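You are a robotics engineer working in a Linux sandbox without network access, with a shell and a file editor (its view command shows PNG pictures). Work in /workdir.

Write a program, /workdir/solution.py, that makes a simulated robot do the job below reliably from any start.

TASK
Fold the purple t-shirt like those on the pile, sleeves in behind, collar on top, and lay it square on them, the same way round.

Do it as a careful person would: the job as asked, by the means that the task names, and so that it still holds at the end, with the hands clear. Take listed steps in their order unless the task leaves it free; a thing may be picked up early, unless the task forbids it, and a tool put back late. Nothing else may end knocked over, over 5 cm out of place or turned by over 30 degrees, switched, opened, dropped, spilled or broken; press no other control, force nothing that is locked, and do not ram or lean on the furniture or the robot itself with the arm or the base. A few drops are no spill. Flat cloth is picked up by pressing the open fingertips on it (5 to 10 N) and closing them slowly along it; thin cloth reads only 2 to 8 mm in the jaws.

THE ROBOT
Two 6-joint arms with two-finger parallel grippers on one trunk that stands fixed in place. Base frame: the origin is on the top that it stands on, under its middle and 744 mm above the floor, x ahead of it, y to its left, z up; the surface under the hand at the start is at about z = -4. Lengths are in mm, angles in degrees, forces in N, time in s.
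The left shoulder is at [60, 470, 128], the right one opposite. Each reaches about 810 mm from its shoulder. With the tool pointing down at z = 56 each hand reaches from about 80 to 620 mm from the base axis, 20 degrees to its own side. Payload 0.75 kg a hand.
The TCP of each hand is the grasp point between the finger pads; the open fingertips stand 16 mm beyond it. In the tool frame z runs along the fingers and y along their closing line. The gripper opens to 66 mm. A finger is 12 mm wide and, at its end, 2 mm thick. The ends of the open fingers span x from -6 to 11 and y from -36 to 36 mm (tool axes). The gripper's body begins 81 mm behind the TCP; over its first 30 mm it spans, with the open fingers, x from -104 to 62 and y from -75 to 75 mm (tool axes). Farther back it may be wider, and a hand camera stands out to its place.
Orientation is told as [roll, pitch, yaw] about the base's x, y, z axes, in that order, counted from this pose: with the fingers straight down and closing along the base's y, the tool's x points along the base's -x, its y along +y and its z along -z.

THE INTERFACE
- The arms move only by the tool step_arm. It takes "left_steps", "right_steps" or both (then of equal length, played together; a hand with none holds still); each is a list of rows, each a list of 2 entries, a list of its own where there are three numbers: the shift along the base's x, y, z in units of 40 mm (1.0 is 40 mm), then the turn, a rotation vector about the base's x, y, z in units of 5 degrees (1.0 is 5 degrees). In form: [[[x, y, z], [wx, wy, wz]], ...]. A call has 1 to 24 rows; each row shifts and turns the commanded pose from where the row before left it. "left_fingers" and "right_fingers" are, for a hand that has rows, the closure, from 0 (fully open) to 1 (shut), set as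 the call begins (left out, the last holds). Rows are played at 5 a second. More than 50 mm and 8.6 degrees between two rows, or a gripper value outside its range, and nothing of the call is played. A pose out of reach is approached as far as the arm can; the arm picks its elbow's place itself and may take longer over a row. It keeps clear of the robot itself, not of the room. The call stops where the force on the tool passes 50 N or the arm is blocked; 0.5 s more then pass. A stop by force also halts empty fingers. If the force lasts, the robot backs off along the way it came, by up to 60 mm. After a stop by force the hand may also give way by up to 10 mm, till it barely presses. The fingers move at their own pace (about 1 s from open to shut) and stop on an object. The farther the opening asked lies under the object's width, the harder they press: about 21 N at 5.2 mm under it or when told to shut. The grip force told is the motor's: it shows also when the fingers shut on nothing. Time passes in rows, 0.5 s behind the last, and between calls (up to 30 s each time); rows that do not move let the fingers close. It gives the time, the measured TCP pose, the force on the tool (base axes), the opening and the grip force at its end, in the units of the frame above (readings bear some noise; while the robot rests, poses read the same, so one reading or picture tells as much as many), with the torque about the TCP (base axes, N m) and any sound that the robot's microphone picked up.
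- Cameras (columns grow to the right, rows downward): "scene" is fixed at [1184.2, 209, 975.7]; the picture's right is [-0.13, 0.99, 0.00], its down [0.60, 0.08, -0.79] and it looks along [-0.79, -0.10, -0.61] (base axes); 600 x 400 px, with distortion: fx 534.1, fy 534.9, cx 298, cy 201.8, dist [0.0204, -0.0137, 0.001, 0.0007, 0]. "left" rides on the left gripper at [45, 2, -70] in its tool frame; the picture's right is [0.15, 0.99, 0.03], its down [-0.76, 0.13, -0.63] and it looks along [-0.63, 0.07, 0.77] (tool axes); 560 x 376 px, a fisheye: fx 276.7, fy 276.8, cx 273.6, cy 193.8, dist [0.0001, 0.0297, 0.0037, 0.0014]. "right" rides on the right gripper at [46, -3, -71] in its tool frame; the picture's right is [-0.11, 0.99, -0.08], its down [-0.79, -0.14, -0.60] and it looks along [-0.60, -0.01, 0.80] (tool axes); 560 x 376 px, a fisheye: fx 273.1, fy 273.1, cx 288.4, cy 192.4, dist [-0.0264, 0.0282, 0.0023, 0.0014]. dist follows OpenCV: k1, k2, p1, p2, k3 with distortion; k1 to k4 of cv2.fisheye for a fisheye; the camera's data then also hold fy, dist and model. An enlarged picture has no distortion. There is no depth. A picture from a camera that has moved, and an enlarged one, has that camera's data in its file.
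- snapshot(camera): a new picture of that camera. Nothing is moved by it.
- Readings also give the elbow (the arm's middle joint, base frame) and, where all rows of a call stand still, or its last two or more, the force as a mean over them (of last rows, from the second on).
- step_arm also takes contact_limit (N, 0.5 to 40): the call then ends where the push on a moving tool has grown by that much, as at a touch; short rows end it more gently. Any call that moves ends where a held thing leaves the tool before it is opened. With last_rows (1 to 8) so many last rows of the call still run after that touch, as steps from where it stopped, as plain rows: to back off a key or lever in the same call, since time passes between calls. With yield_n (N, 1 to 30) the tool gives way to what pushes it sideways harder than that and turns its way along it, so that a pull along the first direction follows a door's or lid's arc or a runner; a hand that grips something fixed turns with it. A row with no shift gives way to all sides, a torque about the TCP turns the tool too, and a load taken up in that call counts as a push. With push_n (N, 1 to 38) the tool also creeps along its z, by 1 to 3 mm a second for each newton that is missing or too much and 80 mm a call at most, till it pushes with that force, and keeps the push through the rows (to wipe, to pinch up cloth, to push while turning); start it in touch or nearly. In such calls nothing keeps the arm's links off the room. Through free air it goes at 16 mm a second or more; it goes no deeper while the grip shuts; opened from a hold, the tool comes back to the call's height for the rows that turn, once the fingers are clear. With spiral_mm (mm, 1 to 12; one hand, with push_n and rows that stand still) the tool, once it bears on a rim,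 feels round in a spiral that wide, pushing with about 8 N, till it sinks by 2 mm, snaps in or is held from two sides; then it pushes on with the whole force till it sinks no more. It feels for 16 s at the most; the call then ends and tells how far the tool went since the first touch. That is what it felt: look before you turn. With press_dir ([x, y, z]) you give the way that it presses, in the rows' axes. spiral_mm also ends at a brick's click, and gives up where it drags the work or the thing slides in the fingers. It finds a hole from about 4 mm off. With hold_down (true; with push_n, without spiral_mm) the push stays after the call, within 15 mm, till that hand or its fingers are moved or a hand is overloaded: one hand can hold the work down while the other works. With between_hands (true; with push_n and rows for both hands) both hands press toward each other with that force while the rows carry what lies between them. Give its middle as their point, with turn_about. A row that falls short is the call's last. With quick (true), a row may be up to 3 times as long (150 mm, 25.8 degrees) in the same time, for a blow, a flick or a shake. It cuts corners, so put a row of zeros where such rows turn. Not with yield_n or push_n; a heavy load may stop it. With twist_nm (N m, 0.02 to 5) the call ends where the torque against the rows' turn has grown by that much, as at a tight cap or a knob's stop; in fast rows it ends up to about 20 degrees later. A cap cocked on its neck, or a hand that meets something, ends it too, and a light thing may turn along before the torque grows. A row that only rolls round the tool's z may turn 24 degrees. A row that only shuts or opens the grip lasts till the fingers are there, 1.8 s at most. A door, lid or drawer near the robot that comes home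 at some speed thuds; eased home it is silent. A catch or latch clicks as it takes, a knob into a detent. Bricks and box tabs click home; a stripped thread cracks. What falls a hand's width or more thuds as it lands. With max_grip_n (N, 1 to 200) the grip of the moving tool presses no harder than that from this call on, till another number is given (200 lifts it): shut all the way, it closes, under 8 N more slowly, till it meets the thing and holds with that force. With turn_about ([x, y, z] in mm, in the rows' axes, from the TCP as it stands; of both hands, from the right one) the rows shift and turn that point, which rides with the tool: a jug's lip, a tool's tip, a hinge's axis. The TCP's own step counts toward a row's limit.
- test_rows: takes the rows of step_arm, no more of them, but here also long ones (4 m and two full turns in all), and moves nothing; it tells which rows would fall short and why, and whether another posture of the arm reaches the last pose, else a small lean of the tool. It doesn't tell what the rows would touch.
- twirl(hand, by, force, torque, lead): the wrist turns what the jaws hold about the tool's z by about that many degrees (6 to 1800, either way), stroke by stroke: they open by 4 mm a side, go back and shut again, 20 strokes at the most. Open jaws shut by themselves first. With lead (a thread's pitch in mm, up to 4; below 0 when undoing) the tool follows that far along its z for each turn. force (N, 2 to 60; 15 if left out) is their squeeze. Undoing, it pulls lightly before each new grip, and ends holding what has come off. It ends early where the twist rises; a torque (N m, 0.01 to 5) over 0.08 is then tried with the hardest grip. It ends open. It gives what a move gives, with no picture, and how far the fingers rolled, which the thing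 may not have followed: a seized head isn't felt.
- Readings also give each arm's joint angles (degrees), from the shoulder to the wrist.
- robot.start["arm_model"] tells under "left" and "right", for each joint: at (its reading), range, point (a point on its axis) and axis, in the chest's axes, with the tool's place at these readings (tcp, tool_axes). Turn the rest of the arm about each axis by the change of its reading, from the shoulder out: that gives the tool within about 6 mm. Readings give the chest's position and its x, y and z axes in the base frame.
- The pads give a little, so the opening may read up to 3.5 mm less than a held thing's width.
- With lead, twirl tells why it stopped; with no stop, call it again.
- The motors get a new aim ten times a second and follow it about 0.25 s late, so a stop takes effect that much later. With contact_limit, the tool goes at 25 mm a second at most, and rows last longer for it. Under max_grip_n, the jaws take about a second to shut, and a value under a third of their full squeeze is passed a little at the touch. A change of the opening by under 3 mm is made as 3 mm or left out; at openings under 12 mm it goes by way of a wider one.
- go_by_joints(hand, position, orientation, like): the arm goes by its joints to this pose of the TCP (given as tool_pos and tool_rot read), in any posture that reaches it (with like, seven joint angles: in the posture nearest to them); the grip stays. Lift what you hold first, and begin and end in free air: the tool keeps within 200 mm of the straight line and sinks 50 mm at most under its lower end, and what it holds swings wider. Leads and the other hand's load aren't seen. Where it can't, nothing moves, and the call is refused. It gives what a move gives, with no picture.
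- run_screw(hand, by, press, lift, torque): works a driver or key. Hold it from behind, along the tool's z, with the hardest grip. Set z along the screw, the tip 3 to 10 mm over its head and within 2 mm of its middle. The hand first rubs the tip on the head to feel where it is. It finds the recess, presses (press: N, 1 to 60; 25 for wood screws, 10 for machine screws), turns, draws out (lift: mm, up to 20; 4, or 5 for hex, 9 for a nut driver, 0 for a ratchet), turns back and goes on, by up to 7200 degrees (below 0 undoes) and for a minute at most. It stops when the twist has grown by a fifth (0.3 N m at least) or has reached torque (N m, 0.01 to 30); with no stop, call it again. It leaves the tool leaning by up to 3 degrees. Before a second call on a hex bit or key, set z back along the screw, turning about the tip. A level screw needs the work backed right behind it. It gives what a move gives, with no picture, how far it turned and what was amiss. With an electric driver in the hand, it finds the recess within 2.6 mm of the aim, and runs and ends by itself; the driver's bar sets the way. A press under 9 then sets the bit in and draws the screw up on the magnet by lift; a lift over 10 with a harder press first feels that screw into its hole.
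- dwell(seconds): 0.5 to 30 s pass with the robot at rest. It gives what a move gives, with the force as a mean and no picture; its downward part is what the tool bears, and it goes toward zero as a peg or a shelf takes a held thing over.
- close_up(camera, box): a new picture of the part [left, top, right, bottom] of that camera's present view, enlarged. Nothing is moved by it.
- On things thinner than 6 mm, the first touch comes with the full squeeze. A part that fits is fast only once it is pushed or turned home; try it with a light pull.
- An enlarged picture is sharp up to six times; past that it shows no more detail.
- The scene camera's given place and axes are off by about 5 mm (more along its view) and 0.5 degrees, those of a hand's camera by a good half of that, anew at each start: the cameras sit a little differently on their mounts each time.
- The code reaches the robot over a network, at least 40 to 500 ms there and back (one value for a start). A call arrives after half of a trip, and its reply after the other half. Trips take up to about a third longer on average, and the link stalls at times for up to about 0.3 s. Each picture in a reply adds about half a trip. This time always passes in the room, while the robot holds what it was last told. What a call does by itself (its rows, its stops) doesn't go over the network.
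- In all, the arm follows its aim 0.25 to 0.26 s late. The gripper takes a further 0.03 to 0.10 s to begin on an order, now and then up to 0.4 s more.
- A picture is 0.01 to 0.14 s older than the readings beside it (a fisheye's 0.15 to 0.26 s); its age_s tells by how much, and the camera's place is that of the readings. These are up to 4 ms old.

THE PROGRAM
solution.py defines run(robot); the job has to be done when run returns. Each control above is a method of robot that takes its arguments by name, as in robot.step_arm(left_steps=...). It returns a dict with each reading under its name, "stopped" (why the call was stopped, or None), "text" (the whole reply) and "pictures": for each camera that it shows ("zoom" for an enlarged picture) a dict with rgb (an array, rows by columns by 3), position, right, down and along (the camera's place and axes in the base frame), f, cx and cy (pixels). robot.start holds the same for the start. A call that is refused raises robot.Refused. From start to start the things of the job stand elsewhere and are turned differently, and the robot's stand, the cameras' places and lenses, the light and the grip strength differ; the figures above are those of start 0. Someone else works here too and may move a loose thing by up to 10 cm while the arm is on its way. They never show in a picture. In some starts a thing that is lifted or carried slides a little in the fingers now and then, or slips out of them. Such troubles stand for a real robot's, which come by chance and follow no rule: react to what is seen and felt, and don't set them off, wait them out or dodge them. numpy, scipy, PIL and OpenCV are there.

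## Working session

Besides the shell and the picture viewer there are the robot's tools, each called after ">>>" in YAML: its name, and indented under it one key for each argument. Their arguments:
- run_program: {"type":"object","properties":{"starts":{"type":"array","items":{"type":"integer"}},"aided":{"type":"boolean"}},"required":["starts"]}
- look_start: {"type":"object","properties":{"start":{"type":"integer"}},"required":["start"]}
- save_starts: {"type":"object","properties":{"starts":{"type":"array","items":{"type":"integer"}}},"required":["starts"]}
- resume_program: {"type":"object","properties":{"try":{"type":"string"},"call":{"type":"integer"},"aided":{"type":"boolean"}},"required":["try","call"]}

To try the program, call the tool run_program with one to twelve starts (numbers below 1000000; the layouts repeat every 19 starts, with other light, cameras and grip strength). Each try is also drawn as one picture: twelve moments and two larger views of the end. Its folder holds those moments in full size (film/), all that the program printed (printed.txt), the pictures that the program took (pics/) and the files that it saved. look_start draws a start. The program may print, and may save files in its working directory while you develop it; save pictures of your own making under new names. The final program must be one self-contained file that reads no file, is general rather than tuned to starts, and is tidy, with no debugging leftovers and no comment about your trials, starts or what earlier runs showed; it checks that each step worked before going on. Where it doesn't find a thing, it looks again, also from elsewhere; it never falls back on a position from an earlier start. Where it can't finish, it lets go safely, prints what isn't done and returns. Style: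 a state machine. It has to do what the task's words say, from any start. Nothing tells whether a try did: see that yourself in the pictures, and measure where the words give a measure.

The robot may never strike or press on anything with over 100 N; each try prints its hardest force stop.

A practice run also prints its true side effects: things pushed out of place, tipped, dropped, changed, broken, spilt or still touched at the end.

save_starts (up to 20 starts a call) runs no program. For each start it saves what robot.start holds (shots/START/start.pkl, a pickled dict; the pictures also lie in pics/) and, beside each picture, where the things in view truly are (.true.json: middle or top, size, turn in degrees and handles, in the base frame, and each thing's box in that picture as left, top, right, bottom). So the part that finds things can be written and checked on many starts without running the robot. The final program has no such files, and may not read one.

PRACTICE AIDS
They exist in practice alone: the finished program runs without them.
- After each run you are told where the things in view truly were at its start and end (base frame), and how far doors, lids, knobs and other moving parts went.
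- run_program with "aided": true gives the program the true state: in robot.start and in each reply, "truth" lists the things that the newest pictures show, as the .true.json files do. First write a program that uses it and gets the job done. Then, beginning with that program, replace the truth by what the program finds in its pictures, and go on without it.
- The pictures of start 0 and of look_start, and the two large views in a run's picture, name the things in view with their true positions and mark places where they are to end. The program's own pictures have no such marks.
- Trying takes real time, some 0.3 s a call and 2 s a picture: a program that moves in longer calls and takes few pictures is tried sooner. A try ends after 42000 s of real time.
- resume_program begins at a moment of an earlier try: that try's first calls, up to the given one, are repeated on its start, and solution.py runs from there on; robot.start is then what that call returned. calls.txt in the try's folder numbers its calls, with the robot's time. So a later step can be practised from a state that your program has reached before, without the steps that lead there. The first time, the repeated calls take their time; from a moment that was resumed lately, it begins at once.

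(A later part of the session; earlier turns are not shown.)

```bash
cd /workdir; cat src/a_geometry.py src/b_arms.py
```

```text
import itertools

import cv2
import numpy as np
from scipy import ndimage
from scipy.optimize import minimize
from scipy.spatial import cKDTree
from scipy.spatial.transform import Rotation

HANDS = ("left", "right")
SIDE = {"left": 1.0, "right": -1.0}
UP = np.array([0.0, 0.0, 1.0])
TABLE_Z, PILE_TOP = -4.0, 37.0


class Setback(Exception):
    """A step did not work out; the state machine lets go and looks again."""


class GiveUp(Exception):
    """The job cannot be finished."""


# ---------------------------------------------------------------- geometry

def norm(v):
    return np.linalg.norm(v, axis=-1)


def unit(v):
    v = np.asarray(v, float)
    return v / np.maximum(norm(v), 1e-9)[..., None]


def heading(angle):
    a = np.radians(angle)
    return np.stack([np.cos(a), np.sin(a)], -1)


def bearing(v):
    v = np.asarray(v, float)
    return np.degrees(np.arctan2(v[..., 1], v[..., 0]))


def wrap(angle, period=360.0):
    return (angle + period / 2) % period - period / 2


def left_of(v):
    v = np.asarray(v, float)
    return np.stack([-v[..., 1], v[..., 0]], -1)


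def at_height(xy, z):
    xy = np.asarray(xy, float)[..., :2]
    return np.concatenate([xy, np.broadcast_to(z, xy.shape[:-1])[..., None]], -1)


def rotation(vector):
    return Rotation.from_rotvec(vector, degrees=True).as_matrix()


def turn_between(first, second):
    return Rotation.from_matrix(second @ np.swapaxes(first, -1, -2)).as_rotvec(degrees=True)


class Frame:
    """A place and a direction on the table. For a shirt, the first axis runs toward the collar."""

    def __init__(self, origin, angle):
        self.origin = np.array(origin[:2], float)
        self.angle = float(wrap(angle))
        self.along = heading(angle)
        self.across = left_of(self.along)

    def to_table(self, points):
        return self.origin + np.asarray(points, float) @ np.array([self.along, self.across])

    def to_local(self, points):
        return (np.asarray(points, float) - self.origin) @ np.array([self.along, self.across]).T


# -------------------------------------------------------------------- arms
# A pose is [x, y, z, yaw, lean x, lean y]: the point between the fingertips, the hand's turn
# about the vertical, and the way and the angle by which the fingers lean from straight down.

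UPPER_ARM, FOREARM, HAND, FINGERTIP = 306.0, 300.0, 200.0, np.array([2.5, 0.0, 16.0])
FULL_OPENING, FARTHEST = 66.0, 790.0
ROW_UNITS, ROW_LIMITS = np.array([[40.0], [5.0]]), np.array([49.5, 8.5])
FINGERS_DOWN = np.diag([-1.0, 1.0, -1.0])
POLE_FOOT_RADIUS = 54.0
PLATE = np.array([[-155.0, 365.0, -20.0], [165.0, 575.0, 0.0]])
# Upright cylinders that the hands keep out of: x, |y|, radius, top. The pole, then an arm's foot.
POSTS = np.array([[0, 0, 68, 100], [0, 0, 38, 1000], [60, 470, 120, 100], [60, 470, 80, 160]], float)
# Balls that cover a hand: x, y, z in the tool frame, and radius.
HAND_BALLS = np.array([
    [2, 20, 4, 14], [2, -20, 4, 14], [2, 30, -40, 24], [2, -30, -40, 24], [0, 48, -102, 32],
    [0, -48, -102, 32], [45, 0, -80, 22], [-72, 0, -108, 38], [-10, 0, -150, 45],
    [0, 0, -200, 45]], float)
LEANS = np.vstack([[0.0, 0.0]] + [size * heading(np.arange(0, 360, 360 / count)) for size, count in
                                  ((8, 8), (16, 12), (24, 16), (32, 18), (40, 20), (48, 24),
                                   (56, 24), (64, 24), (74, 24), (86, 24))])


def tool_of(pose):
    """TCP and tool axes for one pose or many."""
    pose = np.asarray(pose, float)
    axes = (rotation(at_height(-left_of(pose[..., 4:6]), 0.0))
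            @ rotation(pose[..., 3:4] * UP) @ FINGERS_DOWN)
    return pose[..., :3] - axes @ FINGERTIP, axes


def clearance(points):
    """Distance from the pole, the arms' feet and their plates, less the margin that they need."""
    points = np.stack([points[..., 0], abs(points[..., 1]), points[..., 2]], -1)
    beside = norm(points[..., None, :2] - POSTS[:, :2]) - POSTS[:, 2]
    above = points[..., 2:] - POSTS[:, 3]
    posts = np.hypot(np.maximum(beside + 30, 0), np.maximum(above + 30, 0)).min(-1) - 30
    return np.minimum(posts, norm(points - np.clip(points, *PLATE)) - 29)


class Arm:
    """One arm's geometry, and the model of how its true pose differs from its readings."""

    # Spreads of six joint offsets, two sags, and the camera's turn and shift on its bracket.
    ERROR_SPREAD = np.array([0.7, 0.7, 1.0, 3.0, 2.0, 3.0, 0.4, 0.4] + [0.3] * 3 + [2.0] * 3)
    # By how many degrees friction holds each joint back, and weight bends the shoulder and the elbow.
    FRICTION, SAG = np.array([0.25, 1.0, 0.55, 0.3, 0.3, 0.3]), np.array([0.8, 0.2])

    def __init__(self, name, start):
        self.name = name
        self.shoulder = np.add(start["arm_model"][name]["point"][1], start["chest position"])
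        self.errors = np.zeros(len(self.ERROR_SPREAD))
        self.lead = np.zeros(6)
        self.take_over(start)

    def read_tool(self, reading):
        turned = Rotation.from_euler("xyz", reading[self.name + "_tool_rot"], degrees=True)
        return np.array(reading[self.name + "_tool_pos"], float), turned.as_matrix() @ FINGERS_DOWN

    def true_pose(self, reading):
        tcp, axes = self.displaced(*self.read_tool(reading), self.errors[:8])
        lean = unit(axes[:2, 2]) * np.degrees(np.arccos(np.clip(-axes[2, 2], -1, 1)))
        yaw = bearing((rotation(at_height(left_of(lean), 0.0)) @ axes)[:2, 1]) - 90
        outward = bearing(tcp - HAND * axes[:, 2] - self.shoulder)
        return np.r_[tcp + axes @ FINGERTIP, outward + wrap(yaw - outward), lean]

    def take_over(self, reading):
        """Go on from where the arm is read to be."""
        self.commanded = self.read_tool(reading)
        self.pose = self.true_pose(reading)

    def elbow_and_wrist(self, tcp, axes):
        wrist = tcp - HAND * axes[..., 2]
        span = wrist - self.shoulder
        length = norm(span)
        cosine = (length ** 2 + UPPER_ARM ** 2 - FOREARM ** 2) / (2 * length * UPPER_ARM)
        rise = np.arcsin(span[..., 2] / length) + np.arccos(np.clip(cosine, -1, 1))
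        upper = at_height(unit(span[..., :2]) * np.cos(rise)[..., None], np.sin(rise))
        return self.shoulder + UPPER_ARM * upper, wrist

    def error_basis(self, tcp, axes, point):
        """Turn (degrees) and shift (mm) at a point of the hand for a unit of each error."""
        elbow, wrist = self.elbow_and_wrist(tcp, axes)
        hinge = unit(np.cross(UP, wrist - self.shoulder))
        forearm = unit(wrist - elbow)
        load = (wrist + tcp) / 2
        joints = [(UP, self.shoulder), (hinge, self.shoulder), (hinge, elbow), (forearm, wrist),
                  (unit(np.cross(forearm, axes[:, 2])), wrist), (axes[:, 2], wrist),
                  (hinge * norm((load - self.shoulder)[:2]) / 500, self.shoulder),
                  (hinge * norm((load - elbow)[:2]) / 300, elbow)]
        turns = [axis for axis, _ in joints] + list(axes.T) + [np.zeros(3)] * 3
        shifts = [np.radians(np.cross(axis, point - pivot)) for axis, pivot in joints]
        return np.array(turns).T, np.array(shifts + [np.zeros(3)] * 3 + list(axes.T)).T

    def displaced(self, tcp, axes, offsets):
        """The tool after six joint offsets and two sags."""
        turns, shifts = self.error_basis(tcp, axes, tcp)
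        return tcp + shifts[:, :8] @ offsets, rotation(turns[:, :8] @ offsets) @ axes

    def step_to(self, pose, lead):
        """The shift and the turn of the command that bring the true tool to this pose."""
        (old_tcp, old_axes), (tcp, axes) = tool_of(self.pose), tool_of(pose)
        if lead:
            joints = np.vstack(self.error_basis(tcp, axes, tcp))[:, :6]
            moved = np.linalg.pinv(joints) @ np.r_[turn_between(old_axes, axes), tcp - old_tcp]
            self.lead = (self.lead + 2 * moved).clip(-self.FRICTION, self.FRICTION)
        old_tcp, old_axes = self.commanded
        tcp, axes = self.displaced(tcp, axes, np.r_[self.lead, -self.SAG] - self.errors[:8])
        self.pose, self.commanded = pose, (tcp, axes)
        return np.array([tcp - old_tcp, turn_between(old_axes, axes)])

    def balls(self, poses):
        """Middles and radii of balls that cover the hand and the forearm."""
        tcp, axes = tool_of(poses)
        elbow, wrist = self.elbow_and_wrist(tcp, axes)
        hand = tcp[:, None] + np.einsum("nij,bj->nbi", axes, HAND_BALLS[:, :3])
        forearm = wrist[:, None] + np.linspace(0.17, 1, 6)[:, None] * (elbow - wrist)[:, None]
        return np.concatenate([hand, forearm], 1), np.r_[HAND_BALLS[:, 3], [38.0] * 6]

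    def strain(self, poses):
        """How far poses pass the joints' limits or come too near the pole, the feet or the table."""
        tcp, axes = tool_of(poses)
        elbow, wrist = self.elbow_and_wrist(tcp, axes)
        span, forearm, fingers = wrist - self.shoulder, unit(wrist - elbow), axes[..., 2]
        bend = np.degrees(np.arccos(np.clip((forearm * fingers).sum(-1), -1, 1)))
        hinge = unit(np.cross(forearm, fingers))
        twist = np.degrees(np.arccos(np.clip((hinge * unit(np.cross(UP, span))).sum(-1), -1, 1)))
        roll = np.degrees(np.arctan2(-(hinge * axes[..., 0]).sum(-1), (hinge * axes[..., 1]).sum(-1)))
        rough = poses[:, 3] - bearing(span)
        roll = rough + wrap(roll - rough)
        middles, radii = self.balls(poses)
        excess = [norm(span) - 588, 175 - norm(span), 35 - norm(span[:, :2]), bend - 120, 14 - bend,
                  twist - 95, abs(roll) - 166, (radii - clearance(middles))[:, :14].max(-1),
                  (radii + 12 - middles[..., 2])[:, 4:].max(-1)]
        return np.maximum(excess, 0).sum(0)


class Hands:
    """Plans and plays the motions of both arms, in true coordinates."""

    def __init__(self, robot):
        self.robot = robot
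        self.reading = robot.start
        self.arms = {hand: Arm(hand, robot.start) for hand in HANDS}
        self.pile = None

    def pose(self, hand):
        return self.arms[hand].pose.copy()

    def tip(self, hand):
        return self.arms[hand].true_pose(self.reading)[:3]

    def force(self, hand):
        return np.array(self.reading[hand + "_wrist_force"], float)

    def gap(self, hand):
        return self.reading[hand + "_finger_gap"]

    def strain(self, hand, poses):
        """The arm's strain, and how far the hand would reach into the pile."""
        strain = self.arms[hand].strain(poses)
        if self.pile:
            middles, radii = self.arms[hand].balls(poses)
            apart = np.hypot((self.pile.beyond(middles[..., :2]) - 20).clip(0),
                             (middles[..., 2] - PILE_TOP).clip(0))
            strain += (radii + 4 - apart)[:, 4:].max(-1).clip(0)
        return strain

    def crowding(self, left_poses, right_poses):
        """By how much each left pose comes too near each right one."""
        left, radii = self.arms["left"].balls(left_poses)
        right, _ = self.arms["right"].balls(right_poses)
        apart = norm(left[:, None, :, None] - right[None, :, None]) - radii[:, None] - radii
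        return np.maximum(18 - apart.min((2, 3)), 0)

    def choose(self, options, last=None):
        """The cheapest poses that go together, from {hand: (poses, costs)}; and their cost.

        With the poses that come before them, the middle of the way from there counts too.
        """
        def on_the_way(hand, poses):
            return [poses, (poses + last[hand]) / 2] if last else [poses]

        short = {}
        for hand in HANDS:
            poses, costs = options.get(hand, (self.pose(hand)[None], np.zeros(1)))
            if hand in options:
                costs = costs + 30 * sum(self.strain(hand, each) for each in on_the_way(hand, poses))
            order = np.argsort(costs)[:130]
            short[hand] = poses[order], costs[order]
        for count in (1, 30, 130):
            (left, left_cost), (right, right_cost) = ((p[:count], c[:count]) for p, c in short.values())
            crowding = sum(map(self.crowding, on_the_way("left", left), on_the_way("right", right)))
            if not crowding.min():
                break
        crossing = (left[:, 5:] - right[:, 5]).clip(0)
        total = left_cost[:, None] + right_cost + 30 * crowding + 0.5 * crossing
        i, j = np.unravel_index(total.argmin(), total.shape)
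        chosen = {"left": left[i], "right": right[j]}
        return {hand: chosen[hand] for hand in options}, total[i, j]

    def trouble(self, poses):
        """Zero if the arms can take these poses together."""
        both = [poses.get(hand, self.pose(hand))[None] for hand in HANDS]
        return self.crowding(*both)[0, 0] + sum(
            self.strain(hand, pose[None])[0] for hand, pose in poses.items())

    def within_reach(self, stop):
        """The stop, shifted as a whole toward an arm for which it is too far."""
        for hand in list(stop):
            span = stop[hand][:3] - self.arms[hand].shoulder
            back = unit(span[:2]) * max(0, norm(span) - FARTHEST)
            stop = {each: pose - np.r_[back, 0, 0, 0, 0] for each, pose in stop.items()}
        return stop

    def route(self, stops, start=None):
        """Poses for stops given as {hand: pose}, leaning otherwise only where needed; and their cost."""
        last = {hand: self.pose(hand) for hand in HANDS}
        last.update(start or {})
        route, total = [], 0.0
        for stop in stops:
            options = {}
            for hand, place in stop.items():
                leans = np.vstack([LEANS, last[hand][4:], place[4:]])
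                poses = np.hstack([np.tile(place[:4], (len(leans), 1)), leans])
                options[hand] = poses, norm(leans - place[4:]) + 0.7 * norm(leans - last[hand][4:])
            poses, cost = self.choose(options, last)
            route.append(poses)
            last.update(poses)
            total += cost
        return route, total / len(stops)

    def move(self, route, pace=45.0, opening=None, rest=0, lead=True, **options):
        """Go through poses at `pace` mm a row (one value, or one a leg), then stand for `rest` rows."""
        hands, quick = list(route[0]), bool(np.max(pace) > 48)
        arms, rows = [self.arms[hand] for hand in hands], []
        for poses, stride in zip(route, np.broadcast_to(pace, len(route))):
            starts, ends = np.array([arm.pose for arm in arms]), np.array([poses[hand] for hand in hands])
            count = max(1, *norm((ends - starts)[:, :3]) / stride, *norm((ends - starts)[:, 3:]) / (18 if quick else 7.5))
            for between in np.linspace(starts, ends, int(np.ceil(count)) + 1)[1:]:
                row = np.array([arm.step_to(pose, lead) for arm, pose in zip(arms, between)])
                parts = 1 + int((norm(row) / ROW_LIMITS).max() / (3 if quick else 1))
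                rows += [row / ROW_UNITS / parts] * parts
        rows = np.array(rows + [0 * rows[0]] * rest)
        if opening is not None:
            options.update({hand + "_fingers": 1 - opening / FULL_OPENING for hand in hands})
        if quick:
            options["quick"] = True
        for first in range(0, len(rows), 24):
            steps = {hand + "_steps": rows[first:first + 24, i].tolist() for i, hand in enumerate(hands)}
            self.reading = self.robot.step_arm(**steps, **options)
            stopped = self.reading["stopped"]
            short = [hand for hand in hands if stopped or hand + " hand out of reach" in self.reading["text"]]
            for hand in short:
                self.arms[hand].take_over(self.reading)
            if short:
                raise Setback(stopped or "a pose was out of reach")

    def go(self, stops, **options):
        self.move(self.route(stops)[0], **options)

    def shift(self, shifts, **options):
        self.move([{hand: self.pose(hand) + np.r_[by, 0, 0, 0] for hand, by in shifts.items()}],
                  lead=False, **options)

    def set_fingers(self, hands, opening, **options):
        self.shift({hand: np.zeros(3) for hand in hands}, opening=opening, **options)
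```

```bash
cd /workdir; cat src/e_cloth.py
```

```text
# ---------------------------------------------------------- handling cloth

PINCH_OPENING, RELEASE_OPENING, PINCH_FORCE, GRIPS = 43.0, 30.0, 9.0, (17.0, 14.0)
HOVER, TAUT = 110.0, 3.5


def inward_of(places):
    """For each hand's place, the way toward the other hand's."""
    middle = np.mean([place[:2] for place in places.values()], 0)
    return {hand: unit(middle - place[:2]) for hand, place in places.items()}


class Worker(Hands):
    """Looking, pinching, stretching and letting go."""

    def __init__(self, robot):
        super().__init__(robot)
        self.twist = {}

    def view(self, hand):
        picture = self.robot.snapshot(camera=hand)["pictures"][hand]
        return HandView(picture, self.arms[hand], self.reading)

    def scene(self):
        return View(self.robot.snapshot(camera="scene")["pictures"]["scene"])

    def outward(self, hand, x, y, z, turn, lean):
        """A pose given for the left hand, mirrored for the right; turn counts from the arm's line."""
        place = np.array([x, SIDE[hand] * y])
        way = unit(place - self.arms[hand].shoulder[:2])
        return np.r_[place, z, bearing(way) + SIDE[hand] * turn, lean * way]

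    def go_outward(self, *pose, **options):
        self.move([{hand: self.outward(hand, *pose) for hand in HANDS}], pace=90, **options)

    def stand_by(self, **options):
        self.go_outward(280, 240, 300, -40, 0, **options)

    def calibrate(self):
        views = {hand: [] for hand in HANDS}
        for pose in ((300, 240, 300, -26, 0), (200, 190, 170, -32, 0), (250, 140, 150, -70, 10),
                     (330, 230, 300, -108, 0), (300, 190, 480, -155, 38), (185, 265, 590, -156, 58)):
            self.go_outward(*pose, opening=FULL_OPENING)
            for hand in HANDS:
                views[hand].append(self.view(hand))
        for hand in HANDS:
            calibrate(self.arms[hand], views[hand])
        return [views[hand][index] for index in (-1, -2) for hand in HANDS]

    def survey(self, x=215, y=165, turn=-160):
        """A picture from each hand, high above the table."""
        if min(self.pose(hand)[2] for hand in HANDS) < 500:
            self.go_outward(280, 250, 300, -80, 0)
        self.go_outward(x, y, 505, turn, 53, opening=FULL_OPENING, rest=1)
        return [self.view(hand) for hand in HANDS]

    def pinch_options(self, hand, spot, closing, turn=0.0, slack=0.02, scoop=0.0, flips=(-180, 0, 180)):
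        """Poses that pinch at a spot along about this bearing and leave the wrist room for `turn`.

        With `scoop`, the fingers point that many degrees along the bearing, to get under an edge.
        """
        outward = bearing(spot[:2] - self.arms[hand].shoulder[:2])
        yaw = outward - turn / 2 + wrap(closing - 90 - outward + turn / 2, 180)
        flip, off, lean = np.array(list(itertools.product(flips, range(-80, 81, 10), range(-56, 57, 4))), float).T
        yaws = yaw + flip + off
        poses = np.column_stack([np.tile(np.r_[spot, TABLE_Z][:3], (len(yaws), 1)), yaws,
                                 heading(yaws) * lean[:, None] + scoop * heading(closing + off)])
        costs = abs(lean) + slack * off ** 2 + 0.1 * abs(flip)
        costs += 3 * np.maximum(abs(yaws + turn - outward) - 140, 0)
        return poses, costs + 30 * self.strain(hand, poses + np.r_[0, 0, 60, 0, 0, 0])

    def plan_pinch(self, spots, closings, later, scoop=0.0):
        """Poses for two pinches, each hand that way round in which the stops `later(poses)` go best."""
        plans = []
        for flips in itertools.product((-180, 0, 180), repeat=2):
            options = {hand: self.pinch_options(hand, spots[hand], closings[hand], 0.0, 0.2, scoop, [flip])
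                       for hand, flip in zip(HANDS, flips)}
            if not any(flips) or max(costs.min() for _, costs in options.values()) < 250:
                poses, cost = self.choose(options)
                stops = later(poses)
                stops.append({hand: stop + [0, 0, HOVER, 0, 0, 0] for hand, stop in stops[-1].items()})
                plans.append((cost + 1.5 * self.route(stops, poses)[1], poses))
        return min(plans, key=lambda plan: plan[0])

    def press(self, hands, force):
        for _ in range(7):
            lacking = {hand: np.clip((force - self.force(hand)[2]) / 2, -4, 4) for hand in hands}
            if max(lacking.values()) < 1 and min(lacking.values()) > -3:
                return
            self.shift({hand: -UP * (lack + 0.5) for hand, lack in lacking.items()})

    def pinch(self, poses, opening=PINCH_OPENING, creep=0.0):
        """Press the open fingers on the cloth and shut them, while the hands creep toward each other."""
        inward = inward_of(poses)

        def at(rise, apart=0.0):
            return {hand: pose + np.r_[[0, SIDE[hand] * apart] - creep * inward[hand], rise, 0, 0, 0]
                    for hand, pose in poses.items()}

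        self.stand_by(opening=opening)
        apart = 70.0 * (len(poses) - 1)
        way_out, _ = self.route([at(HOVER), at(HOVER + 30, apart / 2), at(HOVER + 80, apart)], poses)
        self.move(way_out[::-1], pace=80)
        self.move([at(40), at(5)], pace=[35, 11])
        self.press(poses, PINCH_FORCE)
        for grip, by in zip(GRIPS, (creep, 0.0)):
            self.shift({hand: np.r_[by * inward[hand], 0] for hand in poses}, pace=by / 6 + 0.01,
                       opening=0.0, max_grip_n=grip, rest=4 * bool(by))
            if min(self.reading[hand + "_grasp_force"] for hand in poses) > 10:
                break
        self.check_hold(poses)

    def check_hold(self, hands):
        for hand in hands:
            if self.gap(hand) < 1.0:
                raise Setback(f"the {hand} hand holds no cloth")

    def tension(self):
        """The pull between the hands, from the force across each arm, where friction is least."""
        way = unit((self.tip("left") - self.tip("right"))[:2])
        pull = share = 0.0
        for hand in HANDS:
            across = left_of(unit((self.tip(hand) - self.arms[hand].shoulder)[:2]))
            pull -= SIDE[hand] * (self.force(hand)[:2] @ across) * (way @ across)
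            share += (way @ across) ** 2
        return pull / share

    def pair(self, middle, height, angle, width, lean=(0, 0)):
        """A stop for the hands that hold the cloth; the angle is that from the right to the left."""
        return {hand: np.r_[middle + SIDE[hand] * heading(angle) * width / 2, height, angle + twist, lean]
                for hand, twist in self.twist.items()}

    def note_hold(self, hands, angle):
        self.twist = {hand: self.pose(hand)[3] - angle for hand in hands}

    def lift_pair(self, middle, height, angle):
        """Raise what both hands hold and turn it to this angle; gives the hands' distance."""
        left, right = (self.pose(hand)[:2] for hand in HANDS)
        width, first = norm(left - right), angle + wrap(bearing(left - right) - angle)
        self.note_hold(HANDS, first)
        start = (left + right) / 2
        self.go([self.pair(start + (middle - start) * min(1, 1.5 * part), 100 + (height - 100) * part,
                           first + (angle - first) * part, width - 10) for part in np.linspace(0, 1, 5)],
                pace=[25, 45, 45, 45, 45])
        self.check_hold(HANDS)
        return width - 10

    def stretch(self, middle, height, angle, width, widest):
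        """Part the hands till the cloth between them is taut; gives their distance then."""
        slack, step = 2.5, 24
        while width < widest:
            width = min(width + step, widest)
            self.go([self.pair(middle, height, angle, width)])
            pull = self.tension()
            if pull > slack + TAUT:
                break
            slack, step = min(slack + 0.3, pull), 12 if pull > slack + TAUT / 2 else 24
        self.check_hold(HANDS)
        return norm(self.tip("left") - self.tip("right"))

    def let_go(self, hands, opening=RELEASE_OPENING):
        self.shift({hand: UP * opening / 2 * abs(tool_of(self.pose(hand))[1][2, 1]) for hand in hands}, opening=opening)
        back = {hand: self.pose(hand) + np.r_[-45 * tool_of(self.pose(hand))[1][:, 2], 0, 0, 0] for hand in hands}
        self.go([back, {hand: pose + [0, 25 * SIDE[hand], 80, 0, 0, 0] for hand, pose in back.items()}], pace=[20, 45])
```

```bash
cd /workdir; cat src/c_camera.py src/d_map.py src/d_shirt.py; cat dev/dbg.py dev/st.sh dev/v4.py dev/t21.py
```

```text
# ----------------------------------------------------------------- cameras

def sample(image, pixels):
    """The image's values at these pixels; NaN outside it."""
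    shape = pixels.shape[:-1]
    pixels = pixels.astype(np.float32).reshape(shape[0], -1, 2)
    values = cv2.remap(image, pixels, None, cv2.INTER_LINEAR, borderValue=(np.nan,) * 4)
    return values.reshape(shape + image.shape[2:])


class View:
    """A fixed camera's picture, with its colours as fractions of the table's white."""

    def __init__(self, picture):
        self.picture = picture
        self.position = np.array(picture["position"], float)
        self.axes = np.array([picture[key] for key in ("right", "down", "along")], float).T
        image = cv2.GaussianBlur(np.asarray(picture["rgb"], np.float32), (0, 0), 0.7)
        table = at_height(np.stack(np.mgrid[-100:380:12, -650:650:12], -1), 0.0)
        seen = sample(image, self.project(table)).reshape(-1, 3)
        seen = seen[np.isfinite(seen[:, 0])]
        grey = seen.min(1)
        self.colours = image / np.median(seen[grey >= 0.8 * np.percentile(grey, 92)], 0)

    def camera(self, nudge=0.0):
        return self.position, self.axes

    def radius(self, angle):
        """How far from the picture's middle, in focal lengths, a ray at this angle lands."""
        k1, k2, _, _, k3 = self.picture["dist"]
        return np.tan(angle) * np.polyval([k3, k2, k1, 1.0], np.tan(angle) ** 2)

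    def project(self, points, nudge=0.0):
        position, axes = self.camera(nudge)
        local = (points - position) @ axes
        off_axis = np.maximum(norm(local[..., :2]), 1e-9)
        scale = self.radius(np.arctan2(off_axis, local[..., 2])) / off_axis
        lens = self.picture
        return local[..., :2] * scale[..., None] * [lens["f"], lens["fy"]] + [lens["cx"], lens["cy"]]


class HandView(View):
    """A picture from the fisheye camera on a hand."""

    def __init__(self, picture, arm, reading):
        self.arm = arm
        self.basis = np.vstack(arm.error_basis(*arm.read_tool(reading), np.array(picture["position"])))
        super().__init__(picture)

    def camera(self, nudge=0.0):
        change = self.basis @ self.arm.errors + nudge
        return self.position + change[3:], rotation(change[:3]) @ self.axes

    def radius(self, angle):
        return angle * np.polyval([*self.picture["dist"][::-1], 1.0], angle ** 2)


def own_edges():
    """Points and outward normals along the rims of the robot's foot plates and of its pole."""
    edges = [np.r_[POLE_FOOT_RADIUS * way, way] for way in heading(np.arange(0, 360, 8))]
    (back, inner, _), (front, outer, _) = PLATE
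    for side in SIDE.values():
        edges += [(x, side * y, 0, side * way) for x in np.arange(back + 10, front - 5, 10)
                  for y, way in ((inner, -1), (outer, 1))]
        edges += [(front, side * y, 1, 0) for y in np.arange(inner + 10, outer - 5, 8)]
    edges = np.array(edges, float)
    return at_height(edges[:, :2], 0.0), at_height(edges[:, 2:], 0.0)


def match_edges(view, brightness, reach):
    """Rim points that show within `reach` pixels, their normals in the picture and their offsets."""
    points, normals = own_edges()
    pixels = view.project(points)
    across = left_of(unit(view.project(points + np.cross(normals, UP)) - pixels))
    across *= np.sign(((view.project(points + normals) - pixels) * across).sum(1))[:, None]
    offsets = np.arange(-reach - 2, reach + 2.1, 0.5)
    profile = sample(brightness, pixels[:, None] + offsets[:, None] * across[:, None])
    rise = (profile[:, 8:] - profile[:, :-8] + profile[:, 6:-2] - profile[:, 2:-6]) / 2
    rise = np.nan_to_num(np.where(profile[:, 8:] > 0.5, rise, 0))
    offsets = offsets[4:-4]
    best = (rise * (1 - 0.3 * (offsets / reach) ** 2)).argmax(1)
    facing = (unit((view.camera()[0] - points)[:, :2]) * normals[:, :2]).sum(1) > 0.1
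    found = ((rise.max(1) > 0.2) & (abs(offsets[best]) < reach)
             & (facing | (norm(points) > 2 * POLE_FOOT_RADIUS)))
    return points[found], across[found], offsets[best][found]


def calibrate(arm, views):
    """Fit the arm's errors so that the robot's own plates and pole show where they are."""
    images = [view.colours.min(2) for view in views]
    fingers = ndimage.binary_dilation(np.max(images, 0) < 0.55, iterations=3)
    images = [np.where(fingers, np.float32("nan"), image) for image in images]
    for reach in (26, 22, 18, 14, 10, 8, 6, 4, 3, 3):
        slopes, misses = [], []
        for view, image in zip(views, images):
            points, across, offsets = match_edges(view, image, reach)
            pixels = view.project(points)
            moves = [((view.project(points, nudge) - pixels) * across).sum(1) for nudge in 0.1 * np.eye(6)]
            slopes.append(np.transpose(moves) / 0.1 @ view.basis)
            misses.append(offsets)
        slopes, misses = np.vstack(slopes), np.concatenate(misses)
        step = np.zeros_like(arm.errors)
        for _ in range(4):
            weights = 0.25 / (1 + (4 * (misses - slopes @ step) / reach) ** 2) * (3 / reach) ** 2
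            step = np.linalg.solve((slopes.T * weights) @ slopes + np.diag(Arm.ERROR_SPREAD ** -2),
                                   slopes.T @ (weights * misses) - arm.errors / Arm.ERROR_SPREAD ** 2)
        arm.errors = arm.errors + step
    return int((abs(misses - slopes @ step) < 1).sum())


# ---------------------------------------------------- the table from above

CELL = 2.0
GRID = np.stack(np.mgrid[-160:680:CELL, -600:600:CELL], -1)


def cells(points):
    return ((np.asarray(points, float) - GRID[0, 0]) / CELL)[..., ::-1]


def value_at(image, points):
    return ndimage.map_coordinates(image, np.moveaxis(cells(points)[..., ::-1], -1, 0),
                                   order=1, mode="nearest")


def disc(radius):
    return cv2.getStructuringElement(cv2.MORPH_ELLIPSE, (2 * int(radius / CELL) + 1,) * 2)


def morph(mask, operation, radius):
    return cv2.morphologyEx(mask.astype(np.uint8), operation, disc(radius)) > 0


def largest(mask):
    labels, count = ndimage.label(mask)
    return labels == 1 + np.bincount(labels.ravel())[1:].argmax() if count else mask


def area(mask):
    return mask.sum() * CELL ** 2


def depth_inside(mask):
    """Distance from the mask's rim: positive inside, negative outside."""
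    inside, outside = (cv2.distanceTransform(m.astype(np.uint8), cv2.DIST_L2, 5) for m in (mask, ~mask))
    return np.where(mask, inside - 0.5, 0.5 - outside) * CELL


def outline(mask):
    """The mask's rim as evenly spaced points, anticlockwise."""
    contours, _ = cv2.findContours(mask.astype(np.uint8), cv2.RETR_EXTERNAL, cv2.CHAIN_APPROX_NONE)
    rim = max(contours, key=len)[:, 0, ::-1] * CELL + GRID[0, 0]
    return resample(ndimage.gaussian_filter1d(rim, 1.5, axis=0, mode="wrap"), 4.0)


def resample(polygon, spacing):
    closed = np.vstack([polygon, polygon[:1]])
    way = np.r_[0, np.cumsum(norm(np.diff(closed, axis=0)))]
    return np.stack([np.interp(np.arange(0, way[-1], spacing), way, c) for c in closed.T], -1)


def is_purple(colours):
    red, green, blue = np.moveaxis(colours, -1, 0)
    return ((red + blue) / 2 - green > 0.02 + 0.13 * green) & (np.minimum(red, blue) > 1.06 * green)


def is_coloured(colours):
    return colours.max(-1) > 1.3 * colours.min(-1) + 0.04


def purple_patches(colours):
    purple = morph(morph(is_purple(colours), cv2.MORPH_OPEN, 4), cv2.MORPH_CLOSE, 4)
    return ndimage.binary_fill_holes(purple)


def slide_of(view, mask, part, expected):
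    """By how much a part of the shirt's mask has to be shifted to lie where this view shows it."""
    colours = np.nan_to_num(sample(view.colours, view.project(at_height(GRID, TABLE_Z + 6))))
    evidence = np.where(is_purple(colours), 1.0, -1.0 * (colours.min(-1) > 0.55))
    depth = depth_inside(mask)
    band = part & (abs(depth) < 20)
    offsets = np.stack(np.mgrid[-56:57:CELL, -56:57:CELL], -1).reshape(-1, 2)
    agreement = value_at(evidence, GRID[band][::7] + expected + offsets[:, None]) * np.sign(depth[band][::7])
    return expected + offsets[(agreement.mean(1) - (norm(offsets) / 180) ** 2).argmax()]


class Overhead:
    """Pictures laid together on a level plane: each place from the nearest camera that sees it."""

    def __init__(self, views, height):
        points = at_height(GRID, height)
        self.colours = np.zeros(points.shape, np.float32)
        self.seen = np.zeros(points.shape[:2], bool)
        self.bare = np.zeros(points.shape[:2], bool)
        nearest = np.full(points.shape[:2], np.inf)
        for view in views:
            colours = np.nan_to_num(sample(view.colours, view.project(points)))
            plain = ~is_coloured(colours) & ~is_purple(colours)
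            dark = morph(plain & (colours.max(-1) < 0.5), cv2.MORPH_OPEN, 8)
            free = ~morph(dark, cv2.MORPH_DILATE, 10)
            distance = np.where(free, norm(GRID - view.camera()[0][:2]), 1e6)
            better = distance < nearest - 20
            self.colours[better], nearest[better] = colours[better], distance[better]
            self.seen |= free
            self.bare |= free & ~morph(purple_patches(colours), cv2.MORPH_DILATE, 10)

    def shirt(self):
        return ndimage.binary_fill_holes(largest(purple_patches(self.colours) & ~self.bare))

    def print_area(self, shirt):
        return area(morph(shirt & ~is_purple(self.colours) & (self.colours.max(-1) > 0.6), cv2.MORPH_OPEN, 4))

    def emblem(self, shirt):
        """The yellow middle of the print on the shirt's front, or None if it does not show."""
        red, green, blue = np.moveaxis(self.colours, -1, 0)
        yellow = (green > 1.2 * blue + 0.03) & (green > 0.72 * red) & (red > 0.45)
        yellow = largest(yellow & morph(shirt, cv2.MORPH_CLOSE, 40))
        return GRID[yellow].mean(0) if area(yellow) > 60 else None

    def pile(self, edge):
        """The uppermost garment that is not purple."""
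        on_table = (edge.to_local(GRID)[..., 0] < 5) & (GRID[..., 0] > -90) & self.seen
        garments = largest(morph(is_coloured(self.colours) & ~is_purple(self.colours) & on_table,
                                 cv2.MORPH_OPEN, 8))
        if not garments.any():
            return garments
        tints = self.colours - self.colours.mean(-1, keepdims=True)
        tint = np.median(tints[garments], 0)
        alike = (tints @ tint > 0.45 * tint @ tint) & (unit(tints) @ unit(tint) > 0.8)
        return ndimage.binary_fill_holes(largest(morph(alike & on_table, cv2.MORPH_OPEN, 6)))

    def front_edge(self):
        """A frame on the table's far edge, pointing off the table."""
        grey = np.where(self.seen, self.colours.min(-1), np.nan).astype(np.float32)
        ahead = np.arange(320.0, 640.0, CELL)
        local = np.stack(np.meshgrid(ahead, np.arange(-400.0, 400.0, 10.0), indexing="ij"), -1)
        best, edge = 0.06, Frame([ahead[-1], 0], 0)
        for angle in np.arange(-15, 15.1, 0.5):
            profile = sample(grey, cells(Frame([0, 0], angle).to_table(local)))
            drop = np.nan_to_num(profile[:-4] - profile[4:]).clip(0, 0.3).mean(1)
            if drop.max() > best:
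                best, edge = drop.max(), Frame(heading(angle) * ahead[drop.argmax() + 2], angle)
        return edge


# --------------------------------------------------------------- the shirt
# Places on the shirt are [from the hem toward the collar, to the left of its middle line].

HALF_PATTERN = np.array([[0, 150], [243, 152], [245, 195], [328, 239], [392, 135], [427, 50]], float)
PATTERN = resample(np.vstack([HALF_PATTERN * [1, -1], [415, 0], HALF_PATTERN[::-1]]), 4.0)
LANDMARKS = np.array([[305.0, 0.0], HALF_PATTERN[1], HALF_PATTERN[1] * [1, -1]])  # print, armpits
FLAT_AREA = cv2.contourArea(PATTERN.astype(np.float32))


def outward_normals(rim):
    return -left_of(unit(np.roll(rim, -2, 0) - np.roll(rim, 2, 0)))


def turning(rim):
    """By how many degrees a rim turns left about each of its points."""
    return wrap(bearing(np.roll(rim, -5, 0) - rim) - bearing(rim - np.roll(rim, 5, 0)))


class Shirt:
    """The T-shirt's pattern, laid and bent so that it explains as much of an outline as it can."""

    KNOTS = np.stack(np.mgrid[0:421:140, -210:211:140], -1).reshape(-1, 2)

    def __init__(self, mask, emblem, edge, angles=range(0, 360, 15), pattern=PATTERN):
        self.mask, self.emblem, self.pattern = mask, emblem, pattern
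        rim = outline(mask)
        on_table = edge.to_local(rim)[:, 0] < 5
        self.rim, self.normals = rim[on_table], outward_normals(rim)[on_table]
        self.notches = rim[on_table & (turning(rim) < -40)]
        fits = [self.bend_pattern(frame) for frame in self.likely_frames(angles)]
        self.score, self.frame, self.bends = max(fits, key=lambda fit: fit[0])

    def likely_frames(self, angles):
        """For each direction, where the unbent pattern fits best."""
        step = 4.0
        plane = np.stack(np.mgrid[-300:740:step, -520:520:step], -1)
        distance, nearest = cKDTree(self.pattern).query(plane)
        normals = outward_normals(self.pattern)[nearest]
        outside = np.where(((plane - self.pattern[nearest]) * normals).sum(-1) > 0, distance, 0)
        closeness, overhang = np.exp(-(distance / 16) ** 2), np.clip(outside - 12, 0, 60) / 25
        middles = np.stack(np.mgrid[100:331:10, -110:111:10], -1).reshape(-1, 1, 2)
        middle = GRID[self.mask].mean(0)
        for angle in angles:
            frame = Frame(middle, angle)
            index = ((frame.to_local(self.rim[::3]) + middles - plane[0, 0]) / step).round().astype(int)
            i, j = np.moveaxis(index.clip(0, len(plane) - 1), -1, 0)
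            alike = (normals[i, j] * frame.to_local(middle + self.normals[::3])).sum(-1).clip(0) ** 6
            score = 12 * (closeness[i, j] * alike - overhang[i, j]).sum(1)
            score += self.landmark_score(frame.to_table(LANDMARKS - middles))
            yield Frame(frame.to_table(-middles[score.argmax(), 0]), angle)

    def landmark_score(self, landmarks):
        score = 0.0
        if len(self.notches):
            misses = cKDTree(self.notches).query(landmarks[..., 1:, :])[0]
            score += 140 * np.exp(-(misses / 22) ** 2).sum(-1)
        if self.emblem is not None:
            score -= 3 * norm(landmarks[..., 0, :] - self.emblem).clip(0, 150)
        return score

    def basis(self, places):
        places = np.asarray(places, float)
        bumps = 9 * np.exp(-(norm(places[..., None, :] - self.KNOTS) / 140) ** 2)
        return np.concatenate([bumps, 0.05 * (places - [220, 0]), 25 + 0 * places[..., :1]], -1)

    def bend_pattern(self, frame):
        basis = self.basis(self.pattern)
        bends = np.zeros((basis.shape[1], 2))
        for reach in (24, 20, 16, 14, 12, 10, 8, 8):
            laid = frame.to_table(self.pattern) + basis @ bends
            tree = cKDTree(np.hstack([laid, 2 * reach * outward_normals(laid)]))
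            distance, nearest = tree.query(np.hstack([self.rim, 2 * reach * self.normals]))
            weights = np.exp(-0.5 * (distance / reach) ** 2)
            slopes = (basis[nearest][..., None] * self.normals[:, None]).reshape(len(nearest), -1)
            misses = ((self.rim - frame.to_table(self.pattern[nearest])) * self.normals).sum(1)
            bends = np.linalg.solve((slopes.T * weights) @ slopes + 60 * np.eye(slopes.shape[1]),
                                    slopes.T @ (weights * misses)).reshape(-1, 2)
        polygon = laid.astype(np.float32)
        outside = np.array([-cv2.pointPolygonTest(polygon, tuple(point), True) for point in self.rim])
        score = 4 * (weights.sum() - np.clip(outside - 8, 0, 60).sum() / 25) - 4 * (bends ** 2).sum()
        score += self.landmark_score(frame.to_table(LANDMARKS) + self.basis(LANDMARKS) @ bends)
        return score, frame, bends

    def place(self, places):
        """Where places of the pattern lie on the table."""
        return self.frame.to_table(places) + self.basis(places) @ self.bends

    def shows(self, place, radius):
        """The share of the pattern's rim about this place that lies on the outline."""
        laid = self.place(self.pattern[norm(self.pattern - place) < radius])
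        return (cKDTree(self.rim).query(laid)[0] < 9).mean()


class Oblong:
    """The rectangle that a folded garment's outline keeps to; its frame is at its middle."""

    def __init__(self, mask, toward=None):
        self.rim = outline(mask)
        normals = outward_normals(self.rim)
        angle = np.degrees(np.angle(np.exp(4j * np.radians(bearing(normals))).sum())) / 4
        if toward is None:
            toward = bearing(np.linalg.eigh(np.cov(GRID[mask].T))[1][:, 1])
        frame = Frame(GRID[mask].mean(0), toward + wrap(angle - toward, 90))
        local, facing = frame.to_local(self.rim), frame.to_local(frame.origin + normals)
        low, high = (np.array([np.median(local[way * facing[:, axis] > 0.7, axis]) for axis in (0, 1)])
                     for way in (-1, 1))
        self.frame = Frame(frame.to_table((low + high) / 2), frame.angle)
        self.size = high - low

    def beyond(self, points):
        """How far points lie outside it."""
        return (abs(self.frame.to_local(points)) - self.size / 2).max(-1)


def collar_strength(overhead, oblong):
    """How clearly a collar's dark arc shows at the end toward which the oblong points."""
    shade = np.log(overhead.colours.sum(-1) + 0.05)
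    turns = np.radians(np.arange(-55, 56, 5))
    best = 0.0
    for radius, aside in itertools.product((45, 55, 70), (-10, -5, 0, 5, 10)):
        arc = np.stack([radius * (1 - np.cos(turns)), radius * np.sin(turns) + aside], -1)
        depths = np.stack([oblong.size[0] / 2 - np.arange(32, 96, 2), np.zeros(32)], -1)
        profile = value_at(shade, oblong.frame.to_table(depths[:, None] + arc)).mean(1)
        best = max(best, (np.minimum(profile[:-10], profile[10:]) - profile[5:-5]).max())
    return best


# ---- development aids
import os, time, pickle, builtins, inspect
np.set_printoptions(suppress=True,precision=1,linewidth=200)
_LOG=open('log.txt','w') if '/runs/' in os.getcwd() else None
def log(*a): builtins.print(*a,file=_LOG,flush=True)
def start_no(): return int(os.getcwd().split('start')[-1].split('_')[0])
class Spy:
    def __init__(s,robot): s._r=robot; s.start=robot.start; s.Refused=robot.Refused; s.n=0; s.t0=time.time(); s.last=robot.start; s.truth=robot.start.get('truth'); s.k=0; s.tag=''
    def shirt(s):
        for t in s.truth or []:
            if 'purple' in t['name']: return t
    def __getattr__(s,name):
        f=getattr(s._r,name)
        def g(**kw):
            r=f(**kw); s.n+=1
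            if r.get('truth'): s.truth=r['truth']
            who='<'.join(x.function for x in inspect.stack(0)[1:6] if x.function not in('move','go','shift','<module>','run','main'))
            if 'time' in r and name not in('snapshot','close_up','test_rows'):
                s.last=r
                extra=[l for l in r['text'].split('\n') if not l.startswith(('time','left_','right_','chest')) and 'joints allow' not in l]
                log('#%d %s w%.0f t%.1f %s'%(s.n,who,time.time()-s.t0,r['time'],' '.join('%s %s F%s g%s/%.0f'%(h[0].upper(),np.round(r[h+'_tool_pos']).astype(int).tolist(),list(r[h+'_wrist_force']),r[h+'_finger_gap'],r[h+'_grasp_force']) for h in HANDS if h+'_steps' in kw)),('EXTRA '+str(extra)) if extra else '')
            elif name in('snapshot','close_up'):
                pic=dict(next(iter(r['pictures'].values()))); pic.pop('rgb'); pic.update(cam=kw['camera'],zoom=name=='close_up',n=s.n,who=who,tag=s.tag,truth=r.get('truth'),read={k:v for k,v in s.last.items() if k not in('pictures','text','truth')})
                pic['file']=max((x for x in os.listdir('pics') if x.endswith('.png')),key=lambda x:int(x.split('_')[0]))
                with open('shots.pkl','ab') as o: pickle.dump(pic,o)
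            else: log('#%d %s %s'%(s.n,name,r['text'][:300]))
            return r
        return g
for d in $(ls -d /workdir/runs/$1_start* | sort -V); do echo "== ${d##*start}: $(grep -E 'STATE|SETBACK|LIMIT|ERROR' $d/log.txt | grep -v -E 'STATE (inspect|prepare|check)' | sed 's/STATE //; s/; the commanded.*//; s/stopped in row//' | tr '\n' ';')"; done
"""v4.py RUN scale tags(comma) starts... : crops about the shirt of the last look with each tag"""
from load import *
run,k,tags=sys.argv[1],float(sys.argv[2]),sys.argv[3].split(',')
starts=sys.argv[4:] or sorted((d.split('start')[-1] for d in glob.glob(f'/workdir/runs/{run}_start*')),key=int)
SZ={'lay_sideways':(4,480),'spread':(4,480),'fold_first_side':(4,480),'fold_second_side':(8,470),'halve':(14,320),'stack':(53,340),'smooth':(53,340)}
Hh=int(os.environ.get('H',350))
rows=[]
for s in starts:
    L=looks(f'/workdir/runs/{run}_start{s}'); ims=[]
    for t in tags:
        z,w=SZ.get(t,(14,340)); c=[x for x in L if x[2:]==t]
        if not c: ims.append(np.zeros((len(np.arange(0,Hh,1/k)),len(np.arange(0,w,1/k)),3),np.uint8)); continue
        V,T=L[c[-1]]; O=Overhead(V,TABLE_Z+z); P=GRID[O.shirt()]; m=np.round((P.min(0)+P.max(0))/2)
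        C=Canvas(O,k,(m[0]-Hh/2,m[0]+Hh/2),(m[1]-w/2,m[1]+w/2),300); C.truth(T); C.text(s+' '+c[-1]); ims.append(C.im)
    h=min(i.shape[0] for i in ims); rows.append(np.hstack([i[:h] for i in ims]))
h,w=min(r.shape[0] for r in rows),min(r.shape[1] for r in rows)
grid([r[:h,:w] for r in rows],max(1,2000//w))
from load import *
for run in sys.argv[1:]:
  for d in sorted(glob.glob(f'/workdir/runs/{run}_start*'),key=lambda d:int(d.split('start')[-1])):
    T={}
    with open(d+'/shots.pkl','rb') as f:
        while True:
            try: s=pickle.load(f)
            except EOFError: break
            for t in s['truth'] or []:
                if 'purple' in t['name'] and s['tag']: T[s['tag']]=t
    z0=min(c[2] for c in T[min(T)]['own_corners'])
    print(d[14:],' '.join('%s %d/%d'%(k[2:],t['centre'][2]-z0,t['top_z']-z0) for k,t in T.items() if k[2:] not in('start','spread','lay_sideways','fold_first_side')))
print(t)
```

View /workdir/start0/pics/000_scene.png

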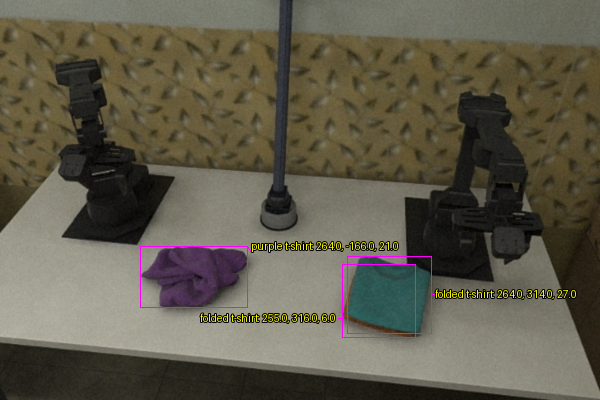

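```bash
cd /workdir/dev; python v4.py 015 0.8 fold_second_side,halve,stack; cp ../m.png ../m1.png; python v4.py 016 0.8 fold_second_side,halve,stack; cp ../m.png ../m2.png; python t21.py 015 016
```

```text
015_start0 fold_second_side 7/31 halve 12/37 stack 57/85
015_start3 fold_second_side 8/31 halve 17/60 setback 16/54
015_start4 fold_second_side 6/35 halve 12/32 stack 53/78
015_start6 fold_second_side 7/44 halve 11/36 stack 50/82
015_start7 fold_second_side 8/44 halve 14/51 stack 58/92
015_start8 fold_second_side 7/32 halve 13/40 stack 51/90
015_start9 fold_second_side 7/41 halve 12/43 stack 49/84
015_start12 fold_second_side 7/37 halve 13/37 stack 59/87
015_start13 fold_second_side 5/35 halve 13/50 stack 56/91
015_start14 fold_second_side 8/35 halve 15/56 stack 44/79
015_start18 fold_second_side 9/41 halve 14/38 stack 48/84
015_start20 fold_second_side 6/32 halve 13/54 stack 48/81
016_start0 fold_second_side 7/43 halve 14/54 stack 57/88
016_start3 fold_second_side 8/35 halve 15/45 setback 14/44
016_start4 fold_second_side 7/30 halve 13/58 stack 60/95
016_start6 fold_second_side 6/32 halve 13/53 stack 57/83
016_start7 fold_second_side 8/37 halve 15/58 stack 48/105
016_start8 fold_second_side 7/38 halve 12/40 stack 60/95
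016_start9 fold_second_side 7/32 halve 14/61 stack 55/101
016_start12 fold_second_side 7/36 halve 14/57 setback 13/53
016_start13 fold_second_side 5/34 halve 12/50 stack 54/95
016_start15 fold_second_side 7/41 halve 14/66 stack 60/112
016_start18 setback 5/29 fold_second_side 8/34 halve 15/53 stack 57/86
016_start20 fold_second_side 6/39 halve 13/58 stack 60/96
{'name': 'purple t-shirt', 'centre': [113.0, -254.0, 54.0], 'corners': [[28.0, -328.0, 65.0], [162.0, -341.0, 67.0], [208.0, -172.0, 56.0], [53.0, -149.0, 47.0]], 'top_z': 90.0, 'own_corners': [[172.0, -256.0, 38.0], [103.0, -291.0, 40.0], [99.0, -259.0, 64.0], [103.0, -201.0, 56.0]], 'lies_open': 0.21, 'neck': [139.0, -262.0, 40.0]}
```

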